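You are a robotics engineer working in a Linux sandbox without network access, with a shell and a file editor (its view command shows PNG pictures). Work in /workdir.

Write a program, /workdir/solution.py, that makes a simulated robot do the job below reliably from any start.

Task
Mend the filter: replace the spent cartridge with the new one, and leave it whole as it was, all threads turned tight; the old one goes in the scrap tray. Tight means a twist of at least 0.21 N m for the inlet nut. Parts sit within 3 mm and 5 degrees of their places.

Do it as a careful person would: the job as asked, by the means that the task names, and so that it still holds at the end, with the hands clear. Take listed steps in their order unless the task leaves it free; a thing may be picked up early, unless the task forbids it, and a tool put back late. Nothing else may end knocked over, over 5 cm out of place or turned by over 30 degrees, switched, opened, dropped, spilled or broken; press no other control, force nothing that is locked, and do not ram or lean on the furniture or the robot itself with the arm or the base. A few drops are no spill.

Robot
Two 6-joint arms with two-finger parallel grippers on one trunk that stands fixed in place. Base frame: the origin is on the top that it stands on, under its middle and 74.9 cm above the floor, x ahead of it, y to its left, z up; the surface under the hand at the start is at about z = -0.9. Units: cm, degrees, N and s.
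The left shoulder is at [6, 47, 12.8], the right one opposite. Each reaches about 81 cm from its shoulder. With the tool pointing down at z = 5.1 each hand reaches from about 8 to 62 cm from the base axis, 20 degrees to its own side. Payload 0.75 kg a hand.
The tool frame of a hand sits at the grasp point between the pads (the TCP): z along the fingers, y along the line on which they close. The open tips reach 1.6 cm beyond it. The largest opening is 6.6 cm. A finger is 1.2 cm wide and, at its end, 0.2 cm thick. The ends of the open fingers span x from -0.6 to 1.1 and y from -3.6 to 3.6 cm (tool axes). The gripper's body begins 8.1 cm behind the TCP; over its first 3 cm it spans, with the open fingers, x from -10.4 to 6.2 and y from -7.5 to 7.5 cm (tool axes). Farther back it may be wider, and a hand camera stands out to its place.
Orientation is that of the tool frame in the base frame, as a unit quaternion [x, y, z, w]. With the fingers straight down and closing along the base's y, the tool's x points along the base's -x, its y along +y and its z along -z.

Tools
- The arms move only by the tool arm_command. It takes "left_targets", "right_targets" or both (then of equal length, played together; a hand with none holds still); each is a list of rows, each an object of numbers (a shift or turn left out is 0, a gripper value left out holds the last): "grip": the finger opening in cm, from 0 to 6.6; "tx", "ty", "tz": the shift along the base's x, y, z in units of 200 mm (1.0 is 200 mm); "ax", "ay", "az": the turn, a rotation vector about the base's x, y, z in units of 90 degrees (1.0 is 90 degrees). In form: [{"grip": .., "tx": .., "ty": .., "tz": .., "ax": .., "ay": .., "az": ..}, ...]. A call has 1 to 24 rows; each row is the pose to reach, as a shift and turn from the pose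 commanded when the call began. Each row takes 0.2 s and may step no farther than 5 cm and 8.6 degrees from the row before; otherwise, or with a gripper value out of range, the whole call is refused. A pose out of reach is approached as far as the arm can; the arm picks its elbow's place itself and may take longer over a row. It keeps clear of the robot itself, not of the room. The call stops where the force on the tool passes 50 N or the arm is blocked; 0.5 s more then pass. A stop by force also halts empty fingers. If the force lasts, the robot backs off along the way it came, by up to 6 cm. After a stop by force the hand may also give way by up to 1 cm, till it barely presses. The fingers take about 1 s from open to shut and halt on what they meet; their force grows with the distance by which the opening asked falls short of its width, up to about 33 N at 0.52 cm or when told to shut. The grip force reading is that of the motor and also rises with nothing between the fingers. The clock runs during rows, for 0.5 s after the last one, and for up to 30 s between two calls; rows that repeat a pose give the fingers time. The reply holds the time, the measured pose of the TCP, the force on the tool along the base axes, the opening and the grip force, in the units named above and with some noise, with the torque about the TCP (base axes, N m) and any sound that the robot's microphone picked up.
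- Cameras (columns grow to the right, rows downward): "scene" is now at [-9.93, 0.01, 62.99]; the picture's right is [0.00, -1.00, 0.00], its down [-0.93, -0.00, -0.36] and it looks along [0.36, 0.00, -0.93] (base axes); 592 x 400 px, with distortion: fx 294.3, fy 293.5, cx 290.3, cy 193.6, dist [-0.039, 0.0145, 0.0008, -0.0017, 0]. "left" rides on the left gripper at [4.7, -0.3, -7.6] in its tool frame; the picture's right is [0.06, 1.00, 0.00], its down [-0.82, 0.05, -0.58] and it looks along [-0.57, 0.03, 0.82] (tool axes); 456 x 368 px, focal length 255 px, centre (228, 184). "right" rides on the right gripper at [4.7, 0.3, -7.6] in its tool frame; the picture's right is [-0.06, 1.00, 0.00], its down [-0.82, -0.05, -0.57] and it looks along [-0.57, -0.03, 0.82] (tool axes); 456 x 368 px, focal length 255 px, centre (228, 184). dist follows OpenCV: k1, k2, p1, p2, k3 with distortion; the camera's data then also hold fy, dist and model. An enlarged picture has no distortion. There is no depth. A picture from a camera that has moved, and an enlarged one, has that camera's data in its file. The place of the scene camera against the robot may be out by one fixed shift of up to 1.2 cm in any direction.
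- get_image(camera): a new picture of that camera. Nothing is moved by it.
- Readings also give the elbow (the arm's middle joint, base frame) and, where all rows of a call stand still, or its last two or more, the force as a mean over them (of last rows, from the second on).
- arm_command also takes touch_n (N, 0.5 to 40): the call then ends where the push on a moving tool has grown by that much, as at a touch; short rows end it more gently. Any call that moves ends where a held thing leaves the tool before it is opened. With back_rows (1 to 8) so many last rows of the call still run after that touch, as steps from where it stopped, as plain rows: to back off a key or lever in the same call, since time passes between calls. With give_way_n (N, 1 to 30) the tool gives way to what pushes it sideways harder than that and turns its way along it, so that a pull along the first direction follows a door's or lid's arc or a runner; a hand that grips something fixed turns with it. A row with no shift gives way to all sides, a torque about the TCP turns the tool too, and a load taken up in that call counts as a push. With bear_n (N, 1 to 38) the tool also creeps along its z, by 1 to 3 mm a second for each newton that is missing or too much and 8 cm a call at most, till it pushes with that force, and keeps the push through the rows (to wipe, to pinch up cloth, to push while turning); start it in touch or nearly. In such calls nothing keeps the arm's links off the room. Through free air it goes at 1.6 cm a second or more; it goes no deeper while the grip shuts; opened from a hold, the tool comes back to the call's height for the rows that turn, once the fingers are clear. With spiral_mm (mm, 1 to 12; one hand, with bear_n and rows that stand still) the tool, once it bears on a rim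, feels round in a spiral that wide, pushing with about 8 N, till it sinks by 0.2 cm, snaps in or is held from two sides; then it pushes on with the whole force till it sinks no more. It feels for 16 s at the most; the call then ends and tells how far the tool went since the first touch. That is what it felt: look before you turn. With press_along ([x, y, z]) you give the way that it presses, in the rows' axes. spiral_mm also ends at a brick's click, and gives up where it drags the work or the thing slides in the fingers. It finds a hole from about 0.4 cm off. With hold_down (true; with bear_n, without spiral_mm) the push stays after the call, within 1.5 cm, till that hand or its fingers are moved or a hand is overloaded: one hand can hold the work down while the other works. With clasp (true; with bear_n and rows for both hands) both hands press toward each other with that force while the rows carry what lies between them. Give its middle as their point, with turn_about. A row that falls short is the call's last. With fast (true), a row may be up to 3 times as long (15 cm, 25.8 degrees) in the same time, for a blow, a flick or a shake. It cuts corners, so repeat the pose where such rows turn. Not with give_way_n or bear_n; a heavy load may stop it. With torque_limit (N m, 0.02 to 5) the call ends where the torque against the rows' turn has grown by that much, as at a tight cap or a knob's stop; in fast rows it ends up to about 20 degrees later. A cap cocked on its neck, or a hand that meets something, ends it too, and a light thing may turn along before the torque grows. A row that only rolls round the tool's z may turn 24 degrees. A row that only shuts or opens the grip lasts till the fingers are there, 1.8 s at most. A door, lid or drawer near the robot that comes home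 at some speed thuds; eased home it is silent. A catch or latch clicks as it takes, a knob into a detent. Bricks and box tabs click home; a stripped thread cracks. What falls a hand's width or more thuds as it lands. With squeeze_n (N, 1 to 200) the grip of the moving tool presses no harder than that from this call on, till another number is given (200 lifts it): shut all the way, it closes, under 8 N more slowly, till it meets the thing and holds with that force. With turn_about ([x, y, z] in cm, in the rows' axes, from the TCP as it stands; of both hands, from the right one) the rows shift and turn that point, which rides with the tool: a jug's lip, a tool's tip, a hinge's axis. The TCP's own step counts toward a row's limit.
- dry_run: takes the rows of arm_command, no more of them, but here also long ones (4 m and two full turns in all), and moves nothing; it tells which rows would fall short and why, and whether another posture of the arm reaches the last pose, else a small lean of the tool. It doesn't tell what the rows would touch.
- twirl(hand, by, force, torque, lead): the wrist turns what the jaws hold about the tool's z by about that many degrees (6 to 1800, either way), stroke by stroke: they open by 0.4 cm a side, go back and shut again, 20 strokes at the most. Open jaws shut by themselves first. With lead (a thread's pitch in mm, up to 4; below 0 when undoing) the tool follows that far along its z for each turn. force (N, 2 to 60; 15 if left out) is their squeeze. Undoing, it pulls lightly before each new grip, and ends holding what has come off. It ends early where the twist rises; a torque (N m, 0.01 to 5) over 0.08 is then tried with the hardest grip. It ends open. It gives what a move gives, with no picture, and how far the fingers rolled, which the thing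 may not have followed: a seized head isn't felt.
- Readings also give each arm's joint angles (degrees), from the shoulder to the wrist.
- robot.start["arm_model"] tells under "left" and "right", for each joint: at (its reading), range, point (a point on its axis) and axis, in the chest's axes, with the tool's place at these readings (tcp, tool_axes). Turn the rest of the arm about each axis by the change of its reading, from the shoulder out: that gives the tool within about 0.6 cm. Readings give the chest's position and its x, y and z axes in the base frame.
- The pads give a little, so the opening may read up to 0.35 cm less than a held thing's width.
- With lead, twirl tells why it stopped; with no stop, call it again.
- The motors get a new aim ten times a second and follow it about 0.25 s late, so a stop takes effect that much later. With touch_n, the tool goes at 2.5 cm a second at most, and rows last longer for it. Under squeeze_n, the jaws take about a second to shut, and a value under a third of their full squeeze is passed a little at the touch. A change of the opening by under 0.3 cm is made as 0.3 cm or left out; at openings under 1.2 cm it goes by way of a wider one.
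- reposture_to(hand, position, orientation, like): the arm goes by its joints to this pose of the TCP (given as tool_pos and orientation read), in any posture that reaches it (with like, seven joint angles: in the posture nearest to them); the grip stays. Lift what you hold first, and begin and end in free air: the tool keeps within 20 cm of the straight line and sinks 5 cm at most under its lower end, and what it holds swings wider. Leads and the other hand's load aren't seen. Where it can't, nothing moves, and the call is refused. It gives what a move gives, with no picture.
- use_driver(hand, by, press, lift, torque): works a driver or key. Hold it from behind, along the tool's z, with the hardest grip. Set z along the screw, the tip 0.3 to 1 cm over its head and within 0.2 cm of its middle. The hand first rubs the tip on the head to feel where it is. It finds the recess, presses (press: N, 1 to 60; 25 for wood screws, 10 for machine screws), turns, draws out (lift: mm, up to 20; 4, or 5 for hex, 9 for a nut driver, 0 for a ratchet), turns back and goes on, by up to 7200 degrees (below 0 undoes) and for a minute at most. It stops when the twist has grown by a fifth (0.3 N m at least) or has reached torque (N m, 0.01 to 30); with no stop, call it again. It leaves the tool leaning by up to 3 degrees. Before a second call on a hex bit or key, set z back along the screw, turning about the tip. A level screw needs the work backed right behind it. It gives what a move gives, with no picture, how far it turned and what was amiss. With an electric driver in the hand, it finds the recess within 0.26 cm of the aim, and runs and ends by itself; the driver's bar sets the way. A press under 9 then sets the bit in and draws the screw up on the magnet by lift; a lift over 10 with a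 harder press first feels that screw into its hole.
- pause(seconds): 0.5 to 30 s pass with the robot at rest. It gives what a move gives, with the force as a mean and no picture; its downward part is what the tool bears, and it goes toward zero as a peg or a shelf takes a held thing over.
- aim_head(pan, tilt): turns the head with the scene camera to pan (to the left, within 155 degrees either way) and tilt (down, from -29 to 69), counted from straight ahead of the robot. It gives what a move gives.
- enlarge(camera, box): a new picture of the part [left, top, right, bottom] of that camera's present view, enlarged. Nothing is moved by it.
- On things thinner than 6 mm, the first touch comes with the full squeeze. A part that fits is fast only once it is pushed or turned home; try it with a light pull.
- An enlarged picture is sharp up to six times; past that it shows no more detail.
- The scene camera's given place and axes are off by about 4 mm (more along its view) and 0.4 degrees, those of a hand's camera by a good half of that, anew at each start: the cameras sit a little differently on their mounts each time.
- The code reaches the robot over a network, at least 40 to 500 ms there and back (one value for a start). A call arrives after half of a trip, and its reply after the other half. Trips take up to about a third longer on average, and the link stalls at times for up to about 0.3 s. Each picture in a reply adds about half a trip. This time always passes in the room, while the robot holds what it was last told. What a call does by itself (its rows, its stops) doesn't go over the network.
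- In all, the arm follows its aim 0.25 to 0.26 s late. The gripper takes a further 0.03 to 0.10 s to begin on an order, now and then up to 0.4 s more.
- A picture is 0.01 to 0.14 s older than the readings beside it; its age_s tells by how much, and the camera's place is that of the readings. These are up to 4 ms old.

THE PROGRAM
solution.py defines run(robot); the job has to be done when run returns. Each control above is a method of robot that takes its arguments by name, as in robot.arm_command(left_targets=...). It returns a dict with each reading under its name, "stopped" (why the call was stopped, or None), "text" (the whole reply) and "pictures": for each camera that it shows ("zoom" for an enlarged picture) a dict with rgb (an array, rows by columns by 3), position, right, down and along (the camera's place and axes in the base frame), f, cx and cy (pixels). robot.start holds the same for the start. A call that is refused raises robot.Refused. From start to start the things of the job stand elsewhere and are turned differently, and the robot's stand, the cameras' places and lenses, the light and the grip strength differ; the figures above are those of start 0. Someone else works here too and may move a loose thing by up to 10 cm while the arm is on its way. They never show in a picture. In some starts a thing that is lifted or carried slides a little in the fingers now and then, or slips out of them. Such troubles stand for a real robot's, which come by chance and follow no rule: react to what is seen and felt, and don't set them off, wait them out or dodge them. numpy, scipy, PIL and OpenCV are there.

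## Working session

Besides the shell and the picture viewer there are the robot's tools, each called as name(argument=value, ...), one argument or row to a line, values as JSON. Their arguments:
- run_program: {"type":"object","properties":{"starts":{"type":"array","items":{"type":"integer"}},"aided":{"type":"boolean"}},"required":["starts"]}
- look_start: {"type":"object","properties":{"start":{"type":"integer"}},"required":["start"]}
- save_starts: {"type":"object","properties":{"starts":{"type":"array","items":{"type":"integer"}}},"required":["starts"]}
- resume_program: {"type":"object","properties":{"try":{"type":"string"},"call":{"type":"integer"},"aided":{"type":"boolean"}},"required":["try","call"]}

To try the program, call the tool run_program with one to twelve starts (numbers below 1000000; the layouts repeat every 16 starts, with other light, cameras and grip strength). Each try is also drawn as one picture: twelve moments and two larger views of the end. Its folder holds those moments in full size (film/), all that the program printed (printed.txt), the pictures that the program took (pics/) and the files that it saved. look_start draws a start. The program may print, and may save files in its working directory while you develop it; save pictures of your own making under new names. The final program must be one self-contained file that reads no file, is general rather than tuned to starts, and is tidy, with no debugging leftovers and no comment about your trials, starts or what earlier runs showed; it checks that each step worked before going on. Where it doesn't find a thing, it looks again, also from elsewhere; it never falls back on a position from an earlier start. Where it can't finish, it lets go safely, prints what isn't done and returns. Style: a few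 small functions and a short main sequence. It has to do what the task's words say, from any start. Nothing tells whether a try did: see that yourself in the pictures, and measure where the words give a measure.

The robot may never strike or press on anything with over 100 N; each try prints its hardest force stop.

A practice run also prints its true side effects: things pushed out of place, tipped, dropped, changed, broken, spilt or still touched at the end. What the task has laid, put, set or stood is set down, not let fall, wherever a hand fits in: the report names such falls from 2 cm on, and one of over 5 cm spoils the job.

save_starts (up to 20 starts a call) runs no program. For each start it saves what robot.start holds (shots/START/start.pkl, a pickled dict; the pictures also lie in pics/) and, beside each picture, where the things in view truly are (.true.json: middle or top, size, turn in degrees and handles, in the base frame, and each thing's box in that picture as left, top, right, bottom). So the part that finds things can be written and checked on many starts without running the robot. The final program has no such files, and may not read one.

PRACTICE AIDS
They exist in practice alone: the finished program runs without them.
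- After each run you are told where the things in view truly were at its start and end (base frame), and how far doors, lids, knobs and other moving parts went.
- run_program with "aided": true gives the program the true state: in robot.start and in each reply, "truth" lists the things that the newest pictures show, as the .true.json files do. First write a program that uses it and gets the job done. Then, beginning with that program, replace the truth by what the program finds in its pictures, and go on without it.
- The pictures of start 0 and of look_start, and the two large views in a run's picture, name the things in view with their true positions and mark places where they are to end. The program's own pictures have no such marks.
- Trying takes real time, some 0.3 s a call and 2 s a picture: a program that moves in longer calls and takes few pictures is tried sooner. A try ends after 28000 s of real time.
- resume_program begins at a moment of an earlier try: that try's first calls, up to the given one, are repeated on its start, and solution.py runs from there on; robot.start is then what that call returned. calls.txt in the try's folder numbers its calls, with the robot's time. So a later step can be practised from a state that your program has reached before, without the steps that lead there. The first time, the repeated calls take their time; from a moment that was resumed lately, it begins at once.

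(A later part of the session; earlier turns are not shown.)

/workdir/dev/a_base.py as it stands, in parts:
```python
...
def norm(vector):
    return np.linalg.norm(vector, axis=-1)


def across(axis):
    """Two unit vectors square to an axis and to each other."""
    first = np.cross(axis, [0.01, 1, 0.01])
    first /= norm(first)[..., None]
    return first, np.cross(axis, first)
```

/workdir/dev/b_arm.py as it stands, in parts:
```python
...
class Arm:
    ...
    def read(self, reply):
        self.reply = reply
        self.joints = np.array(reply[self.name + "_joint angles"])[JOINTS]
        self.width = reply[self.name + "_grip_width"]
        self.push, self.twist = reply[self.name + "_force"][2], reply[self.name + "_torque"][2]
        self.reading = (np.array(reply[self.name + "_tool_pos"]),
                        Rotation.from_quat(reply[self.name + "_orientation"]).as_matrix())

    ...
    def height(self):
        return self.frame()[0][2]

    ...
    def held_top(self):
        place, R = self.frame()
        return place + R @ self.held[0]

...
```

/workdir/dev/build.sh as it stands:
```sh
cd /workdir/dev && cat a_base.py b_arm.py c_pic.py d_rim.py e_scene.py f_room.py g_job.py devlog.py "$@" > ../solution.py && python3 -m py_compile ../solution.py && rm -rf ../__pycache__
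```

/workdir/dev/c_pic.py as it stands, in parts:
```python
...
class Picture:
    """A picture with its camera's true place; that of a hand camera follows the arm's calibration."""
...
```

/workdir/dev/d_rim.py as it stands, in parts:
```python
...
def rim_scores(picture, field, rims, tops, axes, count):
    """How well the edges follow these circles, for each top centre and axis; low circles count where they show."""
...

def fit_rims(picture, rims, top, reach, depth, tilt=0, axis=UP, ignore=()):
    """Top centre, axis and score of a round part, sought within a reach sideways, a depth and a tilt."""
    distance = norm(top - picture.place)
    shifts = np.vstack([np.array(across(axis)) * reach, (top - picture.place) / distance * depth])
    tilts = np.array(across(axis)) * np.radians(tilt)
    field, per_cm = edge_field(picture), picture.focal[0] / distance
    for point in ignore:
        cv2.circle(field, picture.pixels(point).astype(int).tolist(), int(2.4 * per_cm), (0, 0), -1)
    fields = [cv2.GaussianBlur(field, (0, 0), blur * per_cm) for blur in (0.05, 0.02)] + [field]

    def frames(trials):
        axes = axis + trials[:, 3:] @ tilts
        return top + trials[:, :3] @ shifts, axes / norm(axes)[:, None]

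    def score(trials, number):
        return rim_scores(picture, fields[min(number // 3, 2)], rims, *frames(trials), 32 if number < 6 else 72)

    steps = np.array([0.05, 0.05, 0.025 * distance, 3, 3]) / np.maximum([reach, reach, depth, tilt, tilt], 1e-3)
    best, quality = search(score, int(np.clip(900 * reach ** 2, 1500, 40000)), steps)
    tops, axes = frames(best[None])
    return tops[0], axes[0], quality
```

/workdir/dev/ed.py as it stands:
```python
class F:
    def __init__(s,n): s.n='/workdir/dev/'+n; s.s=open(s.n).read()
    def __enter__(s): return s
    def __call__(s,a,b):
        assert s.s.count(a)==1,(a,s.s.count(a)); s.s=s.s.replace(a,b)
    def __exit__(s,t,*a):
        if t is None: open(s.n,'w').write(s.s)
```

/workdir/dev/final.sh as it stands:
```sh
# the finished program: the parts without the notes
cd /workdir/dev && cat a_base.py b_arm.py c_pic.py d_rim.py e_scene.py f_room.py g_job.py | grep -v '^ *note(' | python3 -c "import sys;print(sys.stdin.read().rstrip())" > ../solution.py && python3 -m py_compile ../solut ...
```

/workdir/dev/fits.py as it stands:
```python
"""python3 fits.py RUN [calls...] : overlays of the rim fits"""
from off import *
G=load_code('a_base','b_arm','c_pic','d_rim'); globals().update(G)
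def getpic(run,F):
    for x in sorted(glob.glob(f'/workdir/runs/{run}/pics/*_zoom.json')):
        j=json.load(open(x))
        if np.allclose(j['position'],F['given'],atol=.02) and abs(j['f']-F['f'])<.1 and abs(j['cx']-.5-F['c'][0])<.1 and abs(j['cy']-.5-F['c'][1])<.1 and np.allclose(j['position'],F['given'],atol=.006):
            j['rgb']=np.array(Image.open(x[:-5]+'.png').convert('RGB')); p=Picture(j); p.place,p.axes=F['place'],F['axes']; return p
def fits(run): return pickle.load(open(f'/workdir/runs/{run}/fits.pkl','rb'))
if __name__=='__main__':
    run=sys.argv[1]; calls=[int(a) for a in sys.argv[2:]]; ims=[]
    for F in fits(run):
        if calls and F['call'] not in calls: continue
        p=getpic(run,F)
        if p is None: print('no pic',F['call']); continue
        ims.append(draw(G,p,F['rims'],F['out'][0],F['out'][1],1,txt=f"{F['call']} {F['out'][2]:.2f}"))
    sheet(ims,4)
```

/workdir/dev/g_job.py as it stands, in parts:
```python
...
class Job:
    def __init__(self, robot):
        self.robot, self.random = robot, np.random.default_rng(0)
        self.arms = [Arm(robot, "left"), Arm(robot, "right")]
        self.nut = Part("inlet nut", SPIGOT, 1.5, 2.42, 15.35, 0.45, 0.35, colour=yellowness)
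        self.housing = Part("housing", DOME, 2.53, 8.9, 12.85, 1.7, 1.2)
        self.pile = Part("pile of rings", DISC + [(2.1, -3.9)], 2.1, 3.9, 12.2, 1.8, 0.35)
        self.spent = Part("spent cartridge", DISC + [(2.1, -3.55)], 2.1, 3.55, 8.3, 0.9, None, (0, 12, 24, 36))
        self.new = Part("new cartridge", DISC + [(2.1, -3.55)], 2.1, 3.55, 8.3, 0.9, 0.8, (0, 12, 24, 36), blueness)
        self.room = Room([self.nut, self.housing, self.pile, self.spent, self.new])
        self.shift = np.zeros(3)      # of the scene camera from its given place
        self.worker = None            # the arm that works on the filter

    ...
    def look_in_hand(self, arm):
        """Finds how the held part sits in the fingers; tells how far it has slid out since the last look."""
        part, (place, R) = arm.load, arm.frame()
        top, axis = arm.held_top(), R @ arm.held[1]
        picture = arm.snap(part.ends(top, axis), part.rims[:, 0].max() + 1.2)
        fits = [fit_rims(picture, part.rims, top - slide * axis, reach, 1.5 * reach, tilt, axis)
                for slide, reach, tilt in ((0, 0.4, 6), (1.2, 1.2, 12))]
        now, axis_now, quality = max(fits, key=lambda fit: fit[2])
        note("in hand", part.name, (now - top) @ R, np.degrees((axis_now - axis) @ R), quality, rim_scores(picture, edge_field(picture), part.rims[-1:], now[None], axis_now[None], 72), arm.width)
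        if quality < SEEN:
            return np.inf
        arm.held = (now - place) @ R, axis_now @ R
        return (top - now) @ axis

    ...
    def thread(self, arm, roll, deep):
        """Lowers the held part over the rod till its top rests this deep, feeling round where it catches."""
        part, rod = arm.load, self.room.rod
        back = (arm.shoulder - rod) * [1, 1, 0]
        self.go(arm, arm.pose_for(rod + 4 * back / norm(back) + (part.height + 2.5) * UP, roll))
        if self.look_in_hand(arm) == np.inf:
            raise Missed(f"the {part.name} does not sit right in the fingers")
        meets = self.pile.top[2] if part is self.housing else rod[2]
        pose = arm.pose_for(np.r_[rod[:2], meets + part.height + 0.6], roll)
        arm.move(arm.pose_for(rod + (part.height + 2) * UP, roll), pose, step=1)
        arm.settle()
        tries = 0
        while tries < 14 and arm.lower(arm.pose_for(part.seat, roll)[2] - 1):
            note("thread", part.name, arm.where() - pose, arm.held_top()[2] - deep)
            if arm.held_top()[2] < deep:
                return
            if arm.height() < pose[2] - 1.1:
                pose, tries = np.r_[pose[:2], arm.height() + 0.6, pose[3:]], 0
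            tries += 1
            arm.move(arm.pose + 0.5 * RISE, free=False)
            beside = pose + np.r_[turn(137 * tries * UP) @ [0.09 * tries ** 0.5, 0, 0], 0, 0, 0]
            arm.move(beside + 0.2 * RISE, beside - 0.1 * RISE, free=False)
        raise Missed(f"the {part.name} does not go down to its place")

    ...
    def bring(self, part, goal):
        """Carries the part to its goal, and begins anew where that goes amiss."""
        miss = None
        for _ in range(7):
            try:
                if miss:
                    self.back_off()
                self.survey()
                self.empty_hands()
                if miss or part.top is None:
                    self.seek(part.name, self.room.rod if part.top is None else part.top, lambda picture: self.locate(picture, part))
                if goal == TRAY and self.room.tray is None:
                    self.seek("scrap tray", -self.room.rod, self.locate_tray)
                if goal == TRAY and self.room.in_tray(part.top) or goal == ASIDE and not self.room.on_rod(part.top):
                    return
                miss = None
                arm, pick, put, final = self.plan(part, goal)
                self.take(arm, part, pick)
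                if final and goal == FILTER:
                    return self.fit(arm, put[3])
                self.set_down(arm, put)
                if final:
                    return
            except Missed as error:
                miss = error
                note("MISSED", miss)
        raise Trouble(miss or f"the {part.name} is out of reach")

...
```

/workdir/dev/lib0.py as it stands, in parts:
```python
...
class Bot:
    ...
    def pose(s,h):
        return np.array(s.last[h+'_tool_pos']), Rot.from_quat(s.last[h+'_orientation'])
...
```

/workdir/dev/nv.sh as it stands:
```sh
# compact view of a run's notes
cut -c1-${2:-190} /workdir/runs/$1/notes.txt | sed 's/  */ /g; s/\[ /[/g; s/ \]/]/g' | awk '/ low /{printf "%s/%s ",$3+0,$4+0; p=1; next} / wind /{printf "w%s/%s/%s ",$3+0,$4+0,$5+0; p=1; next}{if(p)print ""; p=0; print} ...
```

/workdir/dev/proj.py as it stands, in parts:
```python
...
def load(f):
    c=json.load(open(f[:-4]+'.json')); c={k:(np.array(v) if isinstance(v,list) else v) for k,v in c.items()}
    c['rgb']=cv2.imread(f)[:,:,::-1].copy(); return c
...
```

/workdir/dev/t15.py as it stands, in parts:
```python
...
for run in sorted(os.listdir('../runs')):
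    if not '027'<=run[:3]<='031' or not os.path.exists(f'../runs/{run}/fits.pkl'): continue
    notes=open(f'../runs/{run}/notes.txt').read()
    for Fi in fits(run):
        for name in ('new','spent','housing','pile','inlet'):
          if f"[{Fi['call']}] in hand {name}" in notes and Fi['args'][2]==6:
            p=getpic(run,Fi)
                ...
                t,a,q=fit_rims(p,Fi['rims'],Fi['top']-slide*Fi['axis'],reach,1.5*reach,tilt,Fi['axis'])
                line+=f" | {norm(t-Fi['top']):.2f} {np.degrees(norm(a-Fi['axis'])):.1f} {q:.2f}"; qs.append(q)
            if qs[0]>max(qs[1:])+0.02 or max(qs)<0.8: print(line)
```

```bash
cd /workdir/dev; cat off.py; python3 fits.py 031_start76 383 418 582; grep -n -e "in hand" -e plan -e MISSED /workdir/runs/031_start76/notes.txt | cut -c1-200
```

```text
"""offline helpers"""
import pickle, glob, json, os, sys, time
from PIL import Image
def load_code(*parts):
    g={}
    for p in parts: exec(compile(open(f'/workdir/dev/{p}.py').read(),f'/workdir/dev/{p}.py','exec'),g)
    return g
RUNS=['012_start0','014_start17','013_start18','013_start19','014_start20','013_start21','013_start22','014_start23','014_start24','014_start25','014_start26','014_start27','014_start28','014_start29','014_start30','014_start31']
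import numpy as np
np.set_printoptions(precision=2, suppress=True, linewidth=190)
class Fake:
    def __init__(s,start): s.start=start
def load(run):
    d=f'/workdir/runs/{run}'
    start,log=pickle.load(open(d+'/log.pkl','rb'))
    out=[]; last=start; used=set()
    files=[(x,json.load(open(x[:-4]+'.json'))) for x in sorted(glob.glob(d+'/pics/*.png')) if not os.path.basename(x).startswith('000')]
    for i,(name,kw,r) in enumerate(log):
        if 'left_joint angles' in r: last=r
        for c,p in r.get('pictures',{}).items():
            f=next((x for x,j in files if x.endswith(c+'.png') and np.allclose(j['position'],p['position'],atol=.02) and abs(j['f']-p['f'])<.1 and x not in used),None)
            if f is None: continue
            used.add(f)
            out.append(dict(i=i+1,kind=c,cam=kw.get('camera'),data=p,file=f,reply=last,truth=r.get('truth')))
    return start,log,out
def pic(G,e,arm=None):
    data=dict(e['data']); data['rgb']=np.array(Image.open(e['file']).convert('RGB'))
    if arm: arm.read(e['reply'])
    return G['Picture'](data,arm)
import cv2
def draw(G,p,rims,top,axis=(0,0,1),scale=2,col=(0,255,0),im=None,txt=None):
    if im is None: im=cv2.resize(p.rgb.astype(np.uint8),None,fx=scale,fy=scale,interpolation=cv2.INTER_CUBIC)
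    axis=np.array(axis,float); u=np.cross(axis,[0,1,.01]); u/=np.linalg.norm(u); v=np.cross(axis,u)
    a=np.linspace(0,2*np.pi,48,endpoint=False)[:,None]
    for r,z in np.array(rims)[:,:2]:
        o=u*np.cos(a)+v*np.sin(a); P=top+r*o+z*axis
        if z<=-1: P=P[((p.place-P)*o).sum(1)>0]
        for q in p.pixels(P): cv2.circle(im,tuple(int(x) for x in np.round(((q+.5)*scale-.5)*16)),16,col,-1,cv2.LINE_AA,4)
    if txt: cv2.putText(im,txt,(5,20),0,.6,(255,255,0),2)
    return im
def sheet(ims,cols,name='m'):
    h=max(m.shape[0] for m in ims); w=max(m.shape[1] for m in ims)
    W=np.zeros((h*((len(ims)+cols-1)//cols),w*min(cols,len(ims)),3),np.uint8)
    for i,m in enumerate(ims): W[(i//cols)*h:(i//cols)*h+m.shape[0],(i%cols)*w:(i%cols)*w+m.shape[1]]=m
    Image.fromarray(W).save(f'/workdir/pics/{name}.png')
def truths(start,out):
    T={}
    for t in start['truth']: T[t['name']]=t
    for e in out:
        for t in e['truth'] or []: T.setdefault(t['name'],t)
    return T
37:[44] plan inlet nut [1.63] left [ 4.99  8.72 14.54  0.    0.    0.  ] [ 0.  24.   1.2  0.   0.   0. ] True
98:[243] in hand inlet nut [-0.01 -0.04 -0.06] [-0.65 -0.49  0.01] 1.20 [1.08] 2.91
100:[247] in hand inlet nut [-0.02  0.01  0.07] [-1.15  0.65  0.02] 1.20 [1.17] 2.89
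110:[262] plan housing [1.64] left [ 4.99  8.72 10.71  0.    0.    0.  ] [-10.    14.     6.64   0.     0.     0.  ] True
113:[268] in hand housing [ 0.06 -0.14 -0.06] [-0.4   0.68  0.  ] 1.14 [1.8] 5.07
115:[271] in hand housing [-0.04 -0.04  0.56] [-1.07 -0.36  0.01] 1.26 [1.51] 5.07
125:[286] plan pile of rings [2.43] left [ 4.99  8.72  9.94 15.    0.    0.  ] [-10.    26.     1.37   0.     0.     0.  ] True
129:[293] in hand pile of rings [-0.05  0.17 -0.14] [1.22 0.51 0.01] 1.31 [1.03] 4.10
131:[296] in hand pile of rings [-0.05 -0.03  0.02] [-0.37 -0.02 -0.01] 1.47 [1.18] 4.10
143:[313] plan spent cartridge [16.23   inf 12.27  2.58] right [ 4.99  8.72  6.82  0.   12.    0.  ] [  0.47 -25.87   2.31   0.    12.     0.  ] True
179:[347] in hand spent cartridge [-0.06 -0.02 -0.3 ] [ 0.18 -0.09 -0.04] 1.13 [1.89] 4.18
203:[376] plan new cartridge [29.31 18.06 18.17] left [ -4.98 -14.47   1.91 -45.    36.     0.  ] [  4.99   8.72   6.82 -30.    36.     0.  ] True
207:[383] in hand new cartridge [-0.93  0.27  2.4 ] [-11.67   2.8   11.23] 0.69 [0.97] 4.07
215:[393] MISSED the new cartridge slid in the fingers
223:[408] plan new cartridge [29.19 17.94 18.05] left [ -5.41 -14.39   2.13 -45.    36.     0.  ] [  4.99   8.72   6.82 -30.    36.     0.  ] True
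227:[418] in hand new cartridge [-0.6   0.09  0.63] [-5.52  0.99  4.56] 0.62 [1.64] 4.07
229:[422] in hand new cartridge [-0.7  -0.12  0.73] [-4.79 -0.87  5.04] 0.85 [0.31] 4.07
310:[537] MISSED the new cartridge does not go down to its place
317:[549] in hand new cartridge [-0.53  0.07  0.64] [-0.14  0.21  0.17] 0.84 [0.65] 4.07
323:[558] MISSED the new cartridge is not where it was
333:[574] plan new cartridge [15.63  5.61 16.23] left [-14.51  -9.52   1.91  45.    24.     0.  ] [  4.99   8.72   6.82 -15.    24.     0.  ] True
337:[582] in hand new cartridge [-0.1   0.06 -0.25] [ 6.17 -0.35 -2.31] 0.72 [0.95] 4.20
339:[586] in hand new cartridge [-0.11  0.01  0.06] [-5.59  0.92  2.06] 0.96 [1.28] 4.20
381:[637] plan pile of rings [7.43 0.05] left [-9.94 26.07  1.47  0.    0.    0.  ] [ 4.99  8.72  9.94 15.    0.    0.  ] True
385:[644] in hand pile of rings [ 0.01  0.1  -0.11] [1.05 0.34 0.01] 1.46 [1.06] 4.10
386:[647] in hand pile of rings [-0.14  0.03  0.18] [-2.07  0.01  0.01] 1.35 [1.3] 4.08
416:[687] plan housing [6.64 0.  ] left [-9.98 13.68  6.73  0.    0.    0.  ] [ 4.99  8.72 10.71  0.    0.    0.  ] True
420:[693] in hand housing [ 0.07 -0.1  -0.19] [0.56 0.58 0.01] 1.23 [1.46] 5.07
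422:[696] in hand housing [-0.04 -0.04 -0.02] [-0.21 -0.48 -0.01] 1.27 [1.69] 5.07
526:[858] MISSED the housing does not go down to its place
531:[867] in hand housing [0.04 0.04 0.57] [1.34 0.5  0.04] 1.16 [1.6] 5.07
539:[880] plan housing [6.64 0.  ] left [-9.74 14.22  6.66  0.    0.    0.  ] [ 4.99  8.72 10.71  0.    0.    0.  ] True
543:[888] in hand housing [ 0.04  0.01 -0.23] [0.78 0.69 0.01] 1.17 [1.5] 5.07
545:[891] in hand housing [ 0.14 -0.02 -0.08] [ 0.3  -0.33  0.  ] 1.24 [1.71] 5.07
593:[954] plan inlet nut [6.66 0.  ] left [-0.17 23.76  1.32  0.    0.    0.  ] [ 4.99  8.72 14.54  0.    0.    0.  ] True
597:[960] in hand inlet nut [ 0.02  0.03 -0.01] [-0.3  -0.02  0.  ] 1.14 [1.13] 2.89
600:[964] in hand inlet nut [ 0.   -0.05  0.01] [ 0.22 -0.06 -0.  ] 1.19 [0.98] 2.89
```

View /workdir/pics/m.png

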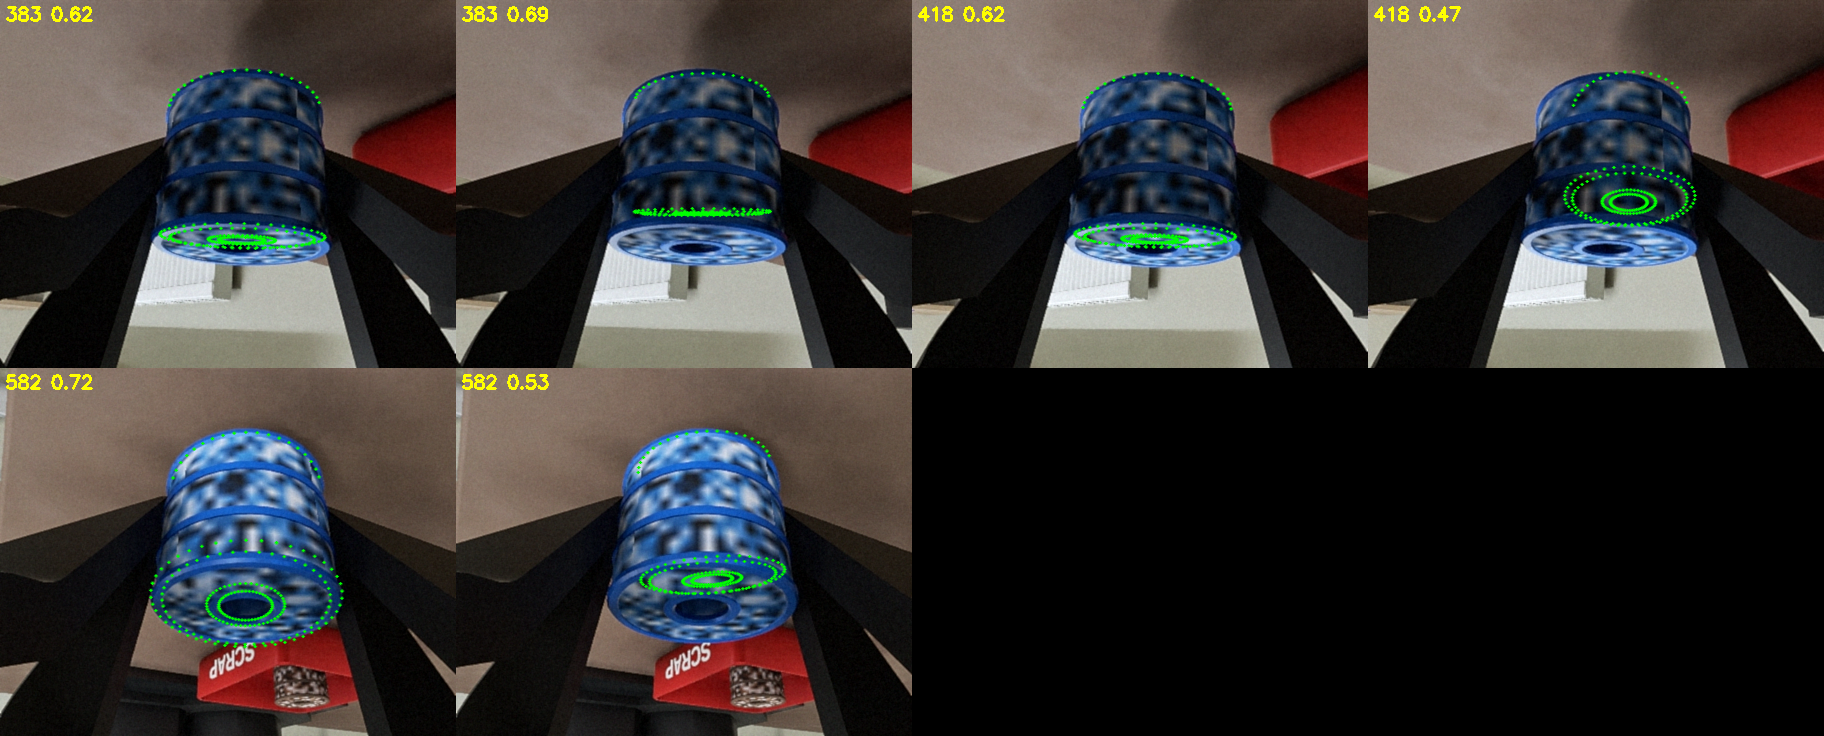

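```bash
cd /workdir/dev; cat > t16.py <<'E'
from fits import *
import time, pickle
cases=[]
if not os.path.exists('/tmp/inhand.pkl'):
  for run in sorted(os.listdir('../runs')):
    if not '025'<=run[:3]<='031' or not os.path.exists(f'../runs/{run}/fits.pkl'): continue
    notes=open(f'../runs/{run}/notes.txt').read()
    for Fi in fits(run):
        for name in ('new','spent'):
          if f"[{Fi['call']}] in hand {name}" in notes and Fi['args'][2]==6:
            p=getpic(run,Fi)
            if p is None: continue
            cases.append((run,name,Fi,p.__dict__))
  pickle.dump(cases,open('/tmp/inhand.pkl','wb'))
cases=pickle.load(open('/tmp/inhand.pkl','rb'))
src=open('d_rim.py').read()
def variant(*reps):
    s=src
    for a,b in reps:
        assert a in s; s=s.replace(a,b)
    g=dict(G); exec(s,g); return g['fit_rims']
V=[variant(),variant(('900 * reach ** 2, 1500','900 * reach ** 2, 8000')),variant(('40000)), steps)','40000)), steps, 18)'),('900 * reach ** 2, 1500','900 * reach ** 2, 8000')),
   variant(('(0.05, 0.02)','(0.025, 0.015)'),('900 * reach ** 2, 1500','900 * reach ** 2, 8000'))]
T=np.zeros(len(V))
for run,name,Fi,d in cases:
    p=Picture.__new__(Picture); p.__dict__=d
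    c=(p.place-Fi['top'])@Fi['axis']/norm(p.place-Fi['top'])
    if c>0.75: continue
    line=f"{run} {Fi['call']} {name} cos {c:.2f}"
    for i,f in enumerate(V):
        t0=time.process_time()
        t,a,q=f(p,Fi['rims'],Fi['top'],.4,.6,6,Fi['axis']); T[i]+=time.process_time()-t0
        line+=f" | {norm(t-Fi['top']):.2f} {np.degrees(norm(a-Fi['axis'])):.1f} {q:.2f}"
    print(line)
print(T)
E
time python3 t16.py
```

```text
027_start32 233 spent cos 0.51 | 0.88 2.7 0.32 | 0.88 2.8 0.32 | 0.88 2.8 0.32 | 0.88 2.8 0.32
027_start32 265 spent cos 0.49 | 0.11 0.9 0.53 | 0.12 0.8 0.53 | 0.12 0.8 0.53 | 0.12 0.9 0.52
027_start32 269 spent cos 0.49 | 0.06 0.8 0.89 | 0.06 0.8 0.89 | 0.06 0.8 0.89 | 0.05 0.8 0.89
027_start32 307 new cos 0.67 | 0.22 1.5 1.07 | 0.22 1.5 1.07 | 0.22 1.4 1.07 | 0.22 1.4 1.07
027_start32 311 new cos 0.67 | 0.05 0.6 1.26 | 0.05 0.5 1.26 | 0.05 0.6 1.26 | 0.04 0.5 1.26
027_start34 232 spent cos 0.47 | 0.25 2.0 0.46 | 0.25 2.1 0.46 | 0.25 2.1 0.46 | 0.24 2.2 0.46
027_start34 270 spent cos 0.46 | 0.31 6.2 0.40 | 0.31 6.2 0.40 | 0.31 6.2 0.40 | 0.31 6.2 0.40
027_start34 308 spent cos 0.45 | 0.17 0.6 0.51 | 0.18 0.9 0.51 | 0.17 0.7 0.51 | 0.16 0.6 0.51
027_start34 312 spent cos 0.45 | 0.03 0.2 0.90 | 0.03 0.3 0.91 | 0.04 0.3 0.91 | 0.04 0.2 0.91
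027_start36 234 spent cos 0.68 | 0.33 1.9 0.66 | 0.31 1.7 0.67 | 0.31 1.6 0.67 | 0.32 1.6 0.67
027_start36 237 spent cos 0.70 | 0.05 0.4 1.02 | 0.05 0.3 1.02 | 0.06 0.4 1.02 | 0.06 0.4 1.02
028_start38 223 spent cos 0.47 | 0.16 0.6 0.94 | 0.16 0.6 0.94 | 0.16 0.6 0.94 | 0.16 0.6 0.93
028_start39 267 spent cos 0.68 | 0.13 1.2 1.07 | 0.12 1.2 1.07 | 0.12 1.2 1.07 | 0.13 1.3 1.07
028_start42 220 spent cos 0.48 | 0.10 0.5 0.94 | 0.10 0.5 0.94 | 0.10 0.5 0.94 | 0.10 0.5 0.94
028_start42 237 spent cos 0.47 | 0.08 2.3 0.88 | 0.08 2.3 0.88 | 0.08 2.3 0.88 | 0.08 2.3 0.88
028_start42 321 new cos 0.64 | 0.15 0.4 1.10 | 0.14 0.4 1.11 | 0.14 0.4 1.11 | 0.14 0.4 1.10
028_start42 324 new cos 0.64 | 0.05 0.1 1.22 | 0.05 0.3 1.22 | 0.05 0.2 1.22 | 0.05 0.2 1.22
028_start43 236 spent cos 0.50 | 0.16 0.5 0.93 | 0.16 0.6 0.93 | 0.16 0.5 0.93 | 0.16 0.6 0.93
028_start43 271 new cos 0.65 | 0.12 0.1 1.33 | 0.12 0.2 1.33 | 0.12 0.1 1.33 | 0.12 0.0 1.33
028_start43 274 new cos 0.64 | 0.06 0.3 1.24 | 0.06 0.2 1.24 | 0.06 0.2 1.24 | 0.06 0.2 1.24
028_start45 212 spent cos 0.66 | 0.16 0.4 1.15 | 0.16 0.5 1.15 | 0.16 0.5 1.15 | 0.16 0.4 1.15
028_start47 233 spent cos 0.66 | 0.13 0.6 1.11 | 0.13 0.6 1.11 | 0.13 0.6 1.11 | 0.13 0.7 1.11
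029_start50 237 spent cos 0.50 | 0.06 0.8 0.94 | 0.05 0.7 0.95 | 0.05 0.7 0.95 | 0.05 0.7 0.94
029_start56 232 spent cos 0.48 | 0.24 0.5 0.88 | 0.24 0.5 0.88 | 0.24 0.7 0.88 | 0.23 0.7 0.88
029_start60 324 spent cos 0.64 | 0.02 0.6 1.13 | 0.02 0.7 1.13 | 0.02 0.6 1.13 | 0.03 0.6 1.13
029_start60 368 new cos 0.52 | 0.41 5.0 0.63 | 0.52 6.7 0.63 | 0.52 6.6 0.63 | 0.42 5.0 0.63
029_start60 372 new cos 0.54 | 0.27 5.2 0.94 | 0.26 5.1 0.94 | 0.27 5.1 0.94 | 0.28 5.2 0.94
029_start60 377 new cos 0.53 | 0.08 0.4 0.96 | 0.08 0.3 0.96 | 0.08 0.3 0.96 | 0.08 0.4 0.96
029_start62 230 spent cos 0.64 | 0.07 1.4 1.12 | 0.07 1.4 1.12 | 0.07 1.5 1.12 | 0.07 1.5 1.12
029_start62 281 new cos 0.66 | 0.23 0.4 1.11 | 0.23 0.5 1.11 | 0.23 0.4 1.11 | 0.23 0.4 1.11
029_start62 284 new cos 0.64 | 0.05 0.4 1.07 | 0.05 0.4 1.07 | 0.05 0.4 1.07 | 0.05 0.3 1.07
031_start57 325 new cos 0.63 | 0.25 0.1 1.09 | 0.25 0.1 1.09 | 0.25 0.1 1.09 | 0.25 0.1 1.09
031_start57 329 new cos 0.62 | 0.01 0.2 1.02 | 0.02 0.2 1.02 | 0.02 0.2 1.02 | 0.06 0.7 1.02
031_start60 491 spent cos 0.65 | 0.08 0.5 1.12 | 0.08 0.4 1.12 | 0.08 0.4 1.12 | 0.08 0.5 1.12
031_start60 543 new cos 0.66 | 0.18 0.7 1.19 | 0.17 0.6 1.19 | 0.18 0.6 1.19 | 0.18 0.6 1.18
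031_start60 546 new cos 0.65 | 0.07 0.8 1.09 | 0.08 0.7 1.09 | 0.07 0.7 1.09 | 0.07 0.7 1.09
031_start60 571 new cos 0.46 | 0.19 6.9 0.41 | 0.18 6.8 0.41 | 0.19 6.8 0.41 | 0.18 6.9 0.41
031_start60 606 new cos 0.51 | 0.17 0.7 1.03 | 0.17 0.8 1.03 | 0.17 0.7 1.03 | 0.17 0.7 1.03
031_start60 610 new cos 0.49 | 0.07 0.4 1.01 | 0.07 0.2 1.01 | 0.07 0.2 1.01 | 0.08 0.4 1.01
031_start76 347 spent cos 0.68 | 0.30 0.2 1.13 | 0.30 0.3 1.13 | 0.30 0.3 1.13 | 0.30 0.2 1.13
031_start76 383 new cos 0.25 | 0.64 6.4 0.62 | 0.62 6.3 0.62 | 0.63 6.2 0.63 | 0.62 6.2 0.63
031_start76 418 new cos 0.26 | 0.88 7.2 0.62 | 0.88 7.2 0.62 | 0.88 7.3 0.63 | 0.88 7.3 0.62
031_start76 422 new cos 0.13 | 1.02 7.0 0.85 | 1.03 7.1 0.85 | 1.03 7.1 0.85 | 1.02 7.0 0.85
031_start76 549 new cos 0.00 | 0.84 0.3 0.84 | 0.83 0.3 0.84 | 0.83 0.3 0.85 | 0.83 0.2 0.84
031_start76 582 new cos 0.46 | 0.27 6.6 0.72 | 0.27 6.5 0.72 | 0.27 6.6 0.72 | 0.27 6.6 0.72
031_start76 586 new cos 0.53 | 0.13 6.0 0.96 | 0.13 6.0 0.96 | 0.12 6.0 0.96 | 0.12 6.0 0.96
[ 5.29  9.91 11.7   9.91]
real	0m41.032s
user	0m31.550s
sys	0m7.027s
```

```bash
cd /workdir/dev; python3 - <<'E'
s=open('t16.py').read()
a=s.index('V=['); b=s.index('T=np.zeros')
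s=s[:a]+"V=[variant(),variant(('np.array(across(axis)) * reach','np.array(across((top - picture.place) / distance)) * reach'))]\n"+s[b:]
s=s.replace("    print(line)","    t,a,q=V[1](p,Fi['rims'],Fi['top']-1.2*Fi['axis'],1.2,1.8,12,Fi['axis']); line+=f\" || {norm(t-Fi['top']):.2f} {np.degrees(norm(a-Fi['axis'])):.1f} {q:.2f}\"\n    print(line)")
open('t17.py','w').write(s)
E
time python3 t17.py
```

```text
027_start32 233 spent cos 0.51 | 0.88 2.7 0.32 | 0.38 0.8 0.47 || 2.40 11.8 0.46
027_start32 265 spent cos 0.49 | 0.11 0.9 0.53 | 0.12 0.9 0.53 || 2.53 13.2 0.45
027_start32 269 spent cos 0.49 | 0.06 0.8 0.89 | 0.06 0.9 0.89 || 0.06 0.8 0.89
027_start32 307 new cos 0.67 | 0.22 1.5 1.07 | 0.22 1.5 1.07 || 0.22 1.4 1.06
027_start32 311 new cos 0.67 | 0.05 0.6 1.26 | 0.05 0.6 1.26 || 0.04 0.6 1.26
027_start34 232 spent cos 0.47 | 0.25 2.0 0.46 | 0.27 0.8 0.56 || 0.26 0.8 0.56
027_start34 270 spent cos 0.46 | 0.31 6.2 0.40 | 0.31 1.0 0.55 || 2.34 12.4 0.42
027_start34 308 spent cos 0.45 | 0.17 0.6 0.51 | 0.16 0.7 0.51 || 2.40 11.3 0.42
027_start34 312 spent cos 0.45 | 0.03 0.2 0.90 | 0.04 0.3 0.91 || 0.04 0.2 0.90
027_start36 234 spent cos 0.68 | 0.33 1.9 0.66 | 0.32 1.7 0.67 || 0.31 1.7 0.67
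027_start36 237 spent cos 0.70 | 0.05 0.4 1.02 | 0.05 0.4 1.02 || 0.05 0.3 1.02
028_start38 223 spent cos 0.47 | 0.16 0.6 0.94 | 0.16 0.6 0.93 || 1.25 6.1 0.69
028_start39 267 spent cos 0.68 | 0.13 1.2 1.07 | 0.12 1.0 1.07 || 0.12 1.3 1.07
028_start42 220 spent cos 0.48 | 0.10 0.5 0.94 | 0.10 0.4 0.94 || 0.10 0.4 0.94
028_start42 237 spent cos 0.47 | 0.08 2.3 0.88 | 0.08 2.2 0.88 || 0.08 2.2 0.88
028_start42 321 new cos 0.64 | 0.15 0.4 1.10 | 0.14 0.3 1.10 || 0.14 0.4 1.10
028_start42 324 new cos 0.64 | 0.05 0.1 1.22 | 0.05 0.3 1.22 || 0.05 0.3 1.22
028_start43 236 spent cos 0.50 | 0.16 0.5 0.93 | 0.16 0.4 0.93 || 0.16 0.5 0.93
028_start43 271 new cos 0.65 | 0.12 0.1 1.33 | 0.12 0.1 1.33 || 0.12 0.1 1.33
028_start43 274 new cos 0.64 | 0.06 0.3 1.24 | 0.06 0.3 1.24 || 0.06 0.3 1.24
028_start45 212 spent cos 0.66 | 0.16 0.4 1.15 | 0.16 0.6 1.15 || 0.16 0.6 1.15
028_start47 233 spent cos 0.66 | 0.13 0.6 1.11 | 0.13 0.6 1.11 || 0.13 0.6 1.11
029_start50 237 spent cos 0.50 | 0.06 0.8 0.94 | 0.05 0.8 0.95 || 0.05 0.6 0.94
029_start56 232 spent cos 0.48 | 0.24 0.5 0.88 | 0.30 0.8 0.92 || 0.26 0.2 0.92
029_start60 324 spent cos 0.64 | 0.02 0.6 1.13 | 0.02 0.6 1.13 || 0.02 0.6 1.13
029_start60 368 new cos 0.52 | 0.41 5.0 0.63 | 0.41 5.1 0.63 || 0.68 1.1 1.00
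029_start60 372 new cos 0.54 | 0.27 5.2 0.94 | 0.27 5.2 0.94 || 0.28 5.2 0.94
029_start60 377 new cos 0.53 | 0.08 0.4 0.96 | 0.09 0.4 0.96 || 0.10 0.5 0.96
029_start62 230 spent cos 0.64 | 0.07 1.4 1.12 | 0.07 1.5 1.12 || 0.07 1.5 1.12
029_start62 281 new cos 0.66 | 0.23 0.4 1.11 | 0.23 0.5 1.11 || 0.23 0.4 1.10
029_start62 284 new cos 0.64 | 0.05 0.4 1.07 | 0.05 0.3 1.07 || 0.05 0.4 1.07
031_start57 325 new cos 0.63 | 0.25 0.1 1.09 | 0.25 0.1 1.09 || 0.25 0.1 1.09
031_start57 329 new cos 0.62 | 0.01 0.2 1.02 | 0.02 0.2 1.02 || 0.01 0.3 1.02
031_start60 491 spent cos 0.65 | 0.08 0.5 1.12 | 0.07 0.4 1.12 || 0.07 0.4 1.12
031_start60 543 new cos 0.66 | 0.18 0.7 1.19 | 0.18 0.6 1.19 || 0.18 0.7 1.19
031_start60 546 new cos 0.65 | 0.07 0.8 1.09 | 0.06 0.7 1.09 || 0.07 0.7 1.09
031_start60 571 new cos 0.46 | 0.19 6.9 0.41 | 0.52 5.8 0.69 || 1.11 1.8 0.61
031_start60 606 new cos 0.51 | 0.17 0.7 1.03 | 0.17 0.7 1.03 || 0.17 0.8 1.03
031_start60 610 new cos 0.49 | 0.07 0.4 1.01 | 0.06 0.2 1.01 || 0.06 0.1 1.01
031_start76 347 spent cos 0.68 | 0.30 0.2 1.13 | 0.30 0.3 1.13 || 0.30 0.2 1.13
031_start76 383 new cos 0.25 | 0.64 6.4 0.62 | 0.28 1.4 0.93 || 1.99 16.4 1.18
031_start76 418 new cos 0.26 | 0.88 7.2 0.62 | 0.36 1.7 0.95 || 2.27 16.4 1.11
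031_start76 422 new cos 0.13 | 1.02 7.0 0.85 | 0.61 6.6 0.93 || 2.14 10.3 1.09
031_start76 549 new cos 0.00 | 0.84 0.3 0.84 | 0.70 4.7 1.03 || 1.87 3.2 0.94
031_start76 582 new cos 0.46 | 0.27 6.6 0.72 | 0.33 0.9 1.01 || 0.33 0.8 1.01
031_start76 586 new cos 0.53 | 0.13 6.0 0.96 | 0.13 6.0 0.96 || 0.14 6.7 0.99
[5.1  5.04]
real	0m15.444s
user	0m14.133s
sys	0m1.740s
```

```bash
cd /workdir/dev; python3 - <<'E'
from ed import F
with F('d_rim.py') as rep:
    rep('''    shifts = np.vstack([np.array(across(axis)) * reach, (top - picture.place) / distance * depth])
''','''    view = (top - picture.place) / distance
    shifts = np.vstack([np.array(across(view if tilt else axis)) * reach, view * depth])
''')
    rep('''        return rim_scores(picture, fields[min(number // 3, 2)], rims, *frames(trials), 32 if number < 6 else 72)
''','''        tops, axes = frames(trials)
        open_face = np.minimum(-2.5 * axes @ view, 1)     # circles seen edge-on would match any straight edge
        return open_face * rim_scores(picture, fields[min(number // 3, 2)], rims, tops, axes, 32 if number < 6 else 72)
''')
with F('g_job.py') as rep:
    rep("None, (0, 12, 24, 36))","None, (0, 12, 24))")
    rep("0.8, (0, 12, 24, 36), blueness)","0.8, (0, 12, 24), blueness)")
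    rep("((0, 0.4, 6), (1.2, 1.2, 12))","((0.2, 0.6, 6), (1.4, 1.2, 12))")
    rep("for _ in range(7):\n            try:","for _ in range(10):\n            try:")
E
cat > t18.py <<'E'
from fits import *
for run in sorted(os.listdir('../runs')):
    if not '025'<=run[:3]<='031' or not os.path.exists(f'../runs/{run}/fits.pkl'): continue
    notes=open(f'../runs/{run}/notes.txt').read()
    fs=fits(run)
    for k,Fi in enumerate(fs):
        for name in ('new','spent','housing','pile','inlet'):
          if f"[{Fi['call']}] in hand {name}" in notes and Fi['args'][2]==6:
            p=getpic(run,Fi)
            if p is None: continue
            old=max(Fi['out'][2],fs[k+1]['out'][2])
            line=f"{run} {Fi['call']} {name} cos {(p.place-Fi['top'])@Fi['axis']/norm(p.place-Fi['top']):.2f} old {old:.2f}"
            qs=[]
            for slide,reach,tilt in ((.2,.6,6),(1.4,1.2,12)):
                t,a,q=fit_rims(p,Fi['rims'],Fi['top']-slide*Fi['axis'],reach,1.5*reach,tilt,Fi['axis'])
                line+=f" | {norm(t-Fi['top']):.2f} {np.degrees(norm(a-Fi['axis'])):.1f} {q:.2f}"; qs.append(q)
            if abs(max(qs)-old)>0.04 or max(qs)<0.8: print(line)
E
time python3 t18.py
```

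```text
027_start32 233 spent cos 0.51 old 0.40 | 0.38 0.7 0.47 | 2.41 12.0 0.46
027_start32 265 spent cos 0.49 old 0.53 | 0.12 0.7 0.53 | 2.65 13.5 0.46
027_start34 232 spent cos 0.47 old 0.47 | 0.26 0.9 0.56 | 2.59 11.9 0.41
027_start34 270 spent cos 0.46 old 0.46 | 0.30 0.9 0.54 | 2.63 8.8 0.43
027_start34 308 spent cos 0.45 old 0.51 | 0.17 0.7 0.51 | 2.39 11.2 0.42
027_start34 596 inlet cos 0.85 old 0.21 | 1.01 5.1 0.12 | 2.85 12.0 0.26
027_start36 234 spent cos 0.68 old 0.66 | 0.32 1.8 0.67 | 0.31 1.6 0.67
029_start56 232 spent cos 0.48 old 0.88 | 0.30 0.7 0.92 | 0.90 4.8 0.62
029_start60 368 new cos 0.52 old 0.63 | 0.58 3.4 0.83 | 0.68 1.1 1.00
031_start60 571 new cos 0.46 old 0.41 | 0.51 3.2 0.78 | 2.22 12.8 0.53
031_start76 383 new cos 0.25 old 0.69 | 0.29 1.5 0.67 | 1.29 2.1 0.59
031_start76 418 new cos 0.26 old 0.62 | 0.36 2.0 0.75 | 1.29 1.7 0.58
031_start76 422 new cos 0.13 old 0.85 | 0.69 6.3 0.54 | 0.96 9.2 0.68
031_start76 549 new cos 0.00 old 0.84 | 0.44 7.7 0.23 | 1.60 12.1 0.74
031_start76 582 new cos 0.46 old 0.72 | 0.33 0.8 1.01 | 0.33 0.8 1.01
real	1m5.620s
user	0m53.782s
sys	0m5.773s
```

```bash
cd /workdir/dev; sed -i 's/((0.2, 0.6, 6), (1.4, 1.2, 12))/((0, 0.7, 6), (1.4, 1.2, 12))/' g_job.py; sed -i 's/(.2,.6,6)/(0,.7,6)/' t18.py; python3 t18.py; sh nv.sh 031_start76 | sed -n '/\[696\]/,/\[880\]/p' | cut -c1-900
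```

```text
027_start32 233 spent cos 0.51 old 0.40 | 0.38 0.7 0.47 | 2.41 12.0 0.46
027_start32 265 spent cos 0.49 old 0.53 | 0.11 0.7 0.52 | 2.65 13.5 0.46
027_start34 232 spent cos 0.47 old 0.47 | 0.26 1.0 0.56 | 2.59 11.9 0.41
027_start34 270 spent cos 0.46 old 0.46 | 0.30 0.9 0.55 | 2.63 8.8 0.43
027_start34 308 spent cos 0.45 old 0.51 | 0.18 0.8 0.51 | 2.39 11.2 0.42
027_start34 596 inlet cos 0.85 old 0.21 | 0.98 5.2 0.12 | 2.85 12.0 0.26
027_start36 234 spent cos 0.68 old 0.66 | 0.31 1.7 0.67 | 0.31 1.6 0.67
029_start56 232 spent cos 0.48 old 0.88 | 0.26 0.1 0.92 | 0.90 4.8 0.62
029_start60 368 new cos 0.52 old 0.63 | 0.67 1.1 1.00 | 0.68 1.1 1.00
031_start60 571 new cos 0.46 old 0.41 | 0.53 2.0 0.91 | 2.22 12.8 0.53
031_start76 383 new cos 0.25 old 0.69 | 0.29 1.6 0.62 | 1.29 2.1 0.59
031_start76 418 new cos 0.26 old 0.62 | 0.36 1.8 0.70 | 1.29 1.7 0.58
031_start76 422 new cos 0.13 old 0.85 | 0.69 6.3 0.49 | 0.96 9.2 0.68
031_start76 549 new cos 0.00 old 0.84 | 0.68 8.4 0.23 | 1.60 12.1 0.74
031_start76 582 new cos 0.46 old 0.72 | 0.34 0.7 1.01 | 0.33 0.8 1.01
[696] in hand housing [-0.04 -0.04 -0.02] [-0.21 -0.48 -0.01] 1.27 [1.69] 5.07
16.8/0.4 24.7/0.66 
[704] thread housing [0.04 0.12 0.04 0.23 0.51 0.03] 8.76
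22.4/0.53 
[708] thread housing [0.29 0.16 0.14 -0.06 0.59 -0.37] 8.86
23.6/0.53 27.4/0.82 
[713] thread housing [0.38 -0.01 0.14 0.03 0.57 -0.7] 8.85
15.8/0.53 
[717] thread housing [0.43 0.3 0.13 0.14 0.51 -0.46] 8.85
2.8/-0.49 3/-0.6 2.5/-0.54 2.9/-0.6 14.7/-0.32 15.9/-0.04 
[726] thread housing [-0.14 0.03 -1.95 0.04 -0.36 -0.77] 6.76
11.8/-0.2 18/0.08 
[731] thread housing [0.03 0.08 -0.62 0.16 0.33 -0.31] 6.75
5.5/-0.19 13.9/0.1 
[736] thread housing [0.13 -0.02 -0.61 0.29 -0.14 -0.14] 6.75
11.5/-0.21 12.7/0.08 
[741] thread housing [0.15 0.09 -0.62 0.27 0.11 -0.06] 6.74
14.1/-0.19 17.2/0.1 
[746] thread housing [-0.1 0.09 -0.61 0.32 -0.17 -0.45] 6.75
10.2/-0.23 18.3/0.05 
[751] thread housing [0.19 0.02 -0.65 0.36 -0.22 -0.06] 6.71
4.3/-0.23 16/0.06 
[756] thread housing [-0.03 0.22 -0.64 -0. 0.24 -0.38] 6.72
3.5/-0.41 1.2/-0.43 2.7/-0.39 2.7/-0.36 3.2/-0.45 2.5/-0.43 10.1/-0.34 3.8/-0.45 3.9/-0.43 2.8/-0.45 3.2/-0.44 3.2/-0.49 2.3/-0.42 3/-0.5 2.6/-0.36 2.8/-0.32 3/-0.35 5.6/-0.39 3.9/-0.26 14.3/-0.06 
[779] thread housing [-0.04 -0.02 -6.16 -0.23 -0.26 -0.83] 1.20
18.1/0.16 
[783] thread housing [-0.03 0.19 -0.24 -0.18 0.32 -0.6] 1.55
17.3/0.16 4.5/-0.19 3.3/-0.14 4.7/-0.23 17.4/0.05 
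[791] thread housing [-0.03 -0.03 -1.55 0.19 0.01 -0.31] 0.25
9.4/-0.2 16.7/0.1 
[796] thread housing [-0.04 0.01 -0.6 0.15 0.66 -0.17] 0.26
6.3/-0.18 17.2/0.12 
[801] thread housing [-0.02 -0.03 -0.58 0.09 0.09 -0.23] 0.27
4.8/-0.15 12.7/0.1 
[806] thread housing [-0. 0.02 -0.6 0.09 0.75 -0.1] 0.25
10.2/-0.18 17.1/0.12 
[811] thread housing [-0.05 0.06 -0.58 -0.33 0.48 -0.65] 0.27
8/-0.17 18.9/0.12 
[816] thread housing [-0.02 0.01 -0.58 0.25 0.18 0.] 0.28
4.3/-0.05 10.3/0.12 
[821] thread housing [-0.06 0.04 -0.58 0.03 0.91 -0.27] 0.27
15.8/-0.16 17/0.13 
[826] thread housing [-0.08 0.03 -0.57 -0.3 0.09 -0.39] 0.28
6.9/-0.2 9.4/0.1 
[831] thread housing [-0.02 0.03 -0.6 0.27 0.6 0.07] 0.25
10.4/-0.18 16.2/0.12 
[836] thread housing [-0.05 0.05 -0.58 -0.33 0.81 -0.51] 0.27
7.8/-0.16 14.6/0.14 
[841] thread housing [0. 0.01 -0.56 0.22 0.03 0.01] 0.29
2/-0.1 12.2/0.14 
[846] thread housing [-0.02 0.08 -0.56 0.38 1.16 0.13] 0.30
6.1/-0.15 16.7/0.15 
[851] thread housing [-0.05 0.06 -0.55 -0.16 0.49 -0.49] 0.30
5.4/-0.1 15.9/0.11 
[856] thread housing [-0.02 0.07 -0.59 0.27 0.6 0.07] 0.26
[858] MISSED the housing does not go down to its place
[859] route [7.87 14. 5.95] [-7.44 -7.75 -0.81] 1.70 1.70 1.70
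[863] spot inlet nut 1.20 [-0.26 23.8 1.9] [-0.09 0.04 0.13] 1.20
[864] spot spent cartridge 1.20 [1.03 -26.33 2.58] [0.42 -0.53 -0.48] 1.25
[864] route [-7.8 -7.32 -4.] [6.65 5.2 4.54] 5.00 2.03 2.91
[867] in hand housing [0.04 0.04 0.57] [1.34 0.5 0.04] 1.16 [1.6] 5.07
1.3/-0.33 4.2/-0.06 9.7/0.22 
[872] down housing [0.13 0.29 0.32 -0.19 -0.02 -0.34]
[876] look housing [-9.74 14.22 8.36] [0.13 -0.07 -0.29] 1.17
[876] route [13.8 9.1 6.83] [-6.99 -6.23 -4.] 2.80 2.26 2.80
[880] spot housing 1.20 [-9.72 14.54 7.27] [0.03 0.32 -1.1] 1.47
```

```bash
cd /workdir/dev; python3 - <<'E'
from ed import F
with F('g_job.py') as rep:
    rep("meets + part.height + 0.6], roll)","meets + part.height + 1.2], roll)")
    rep('''            if arm.held_top()[2] < deep:
                return
            if arm.height() < pose[2] - 1.1:
''','''            if tries % 4 == 1 and arm.held_top()[2] < deep + 1.5:
                self.look_in_hand(arm)
            if arm.held_top()[2] < deep:
                return
            if not tries or arm.height() < pose[2] - 1.1:
''')
E
sh build.sh
```

```text
(no output)
```

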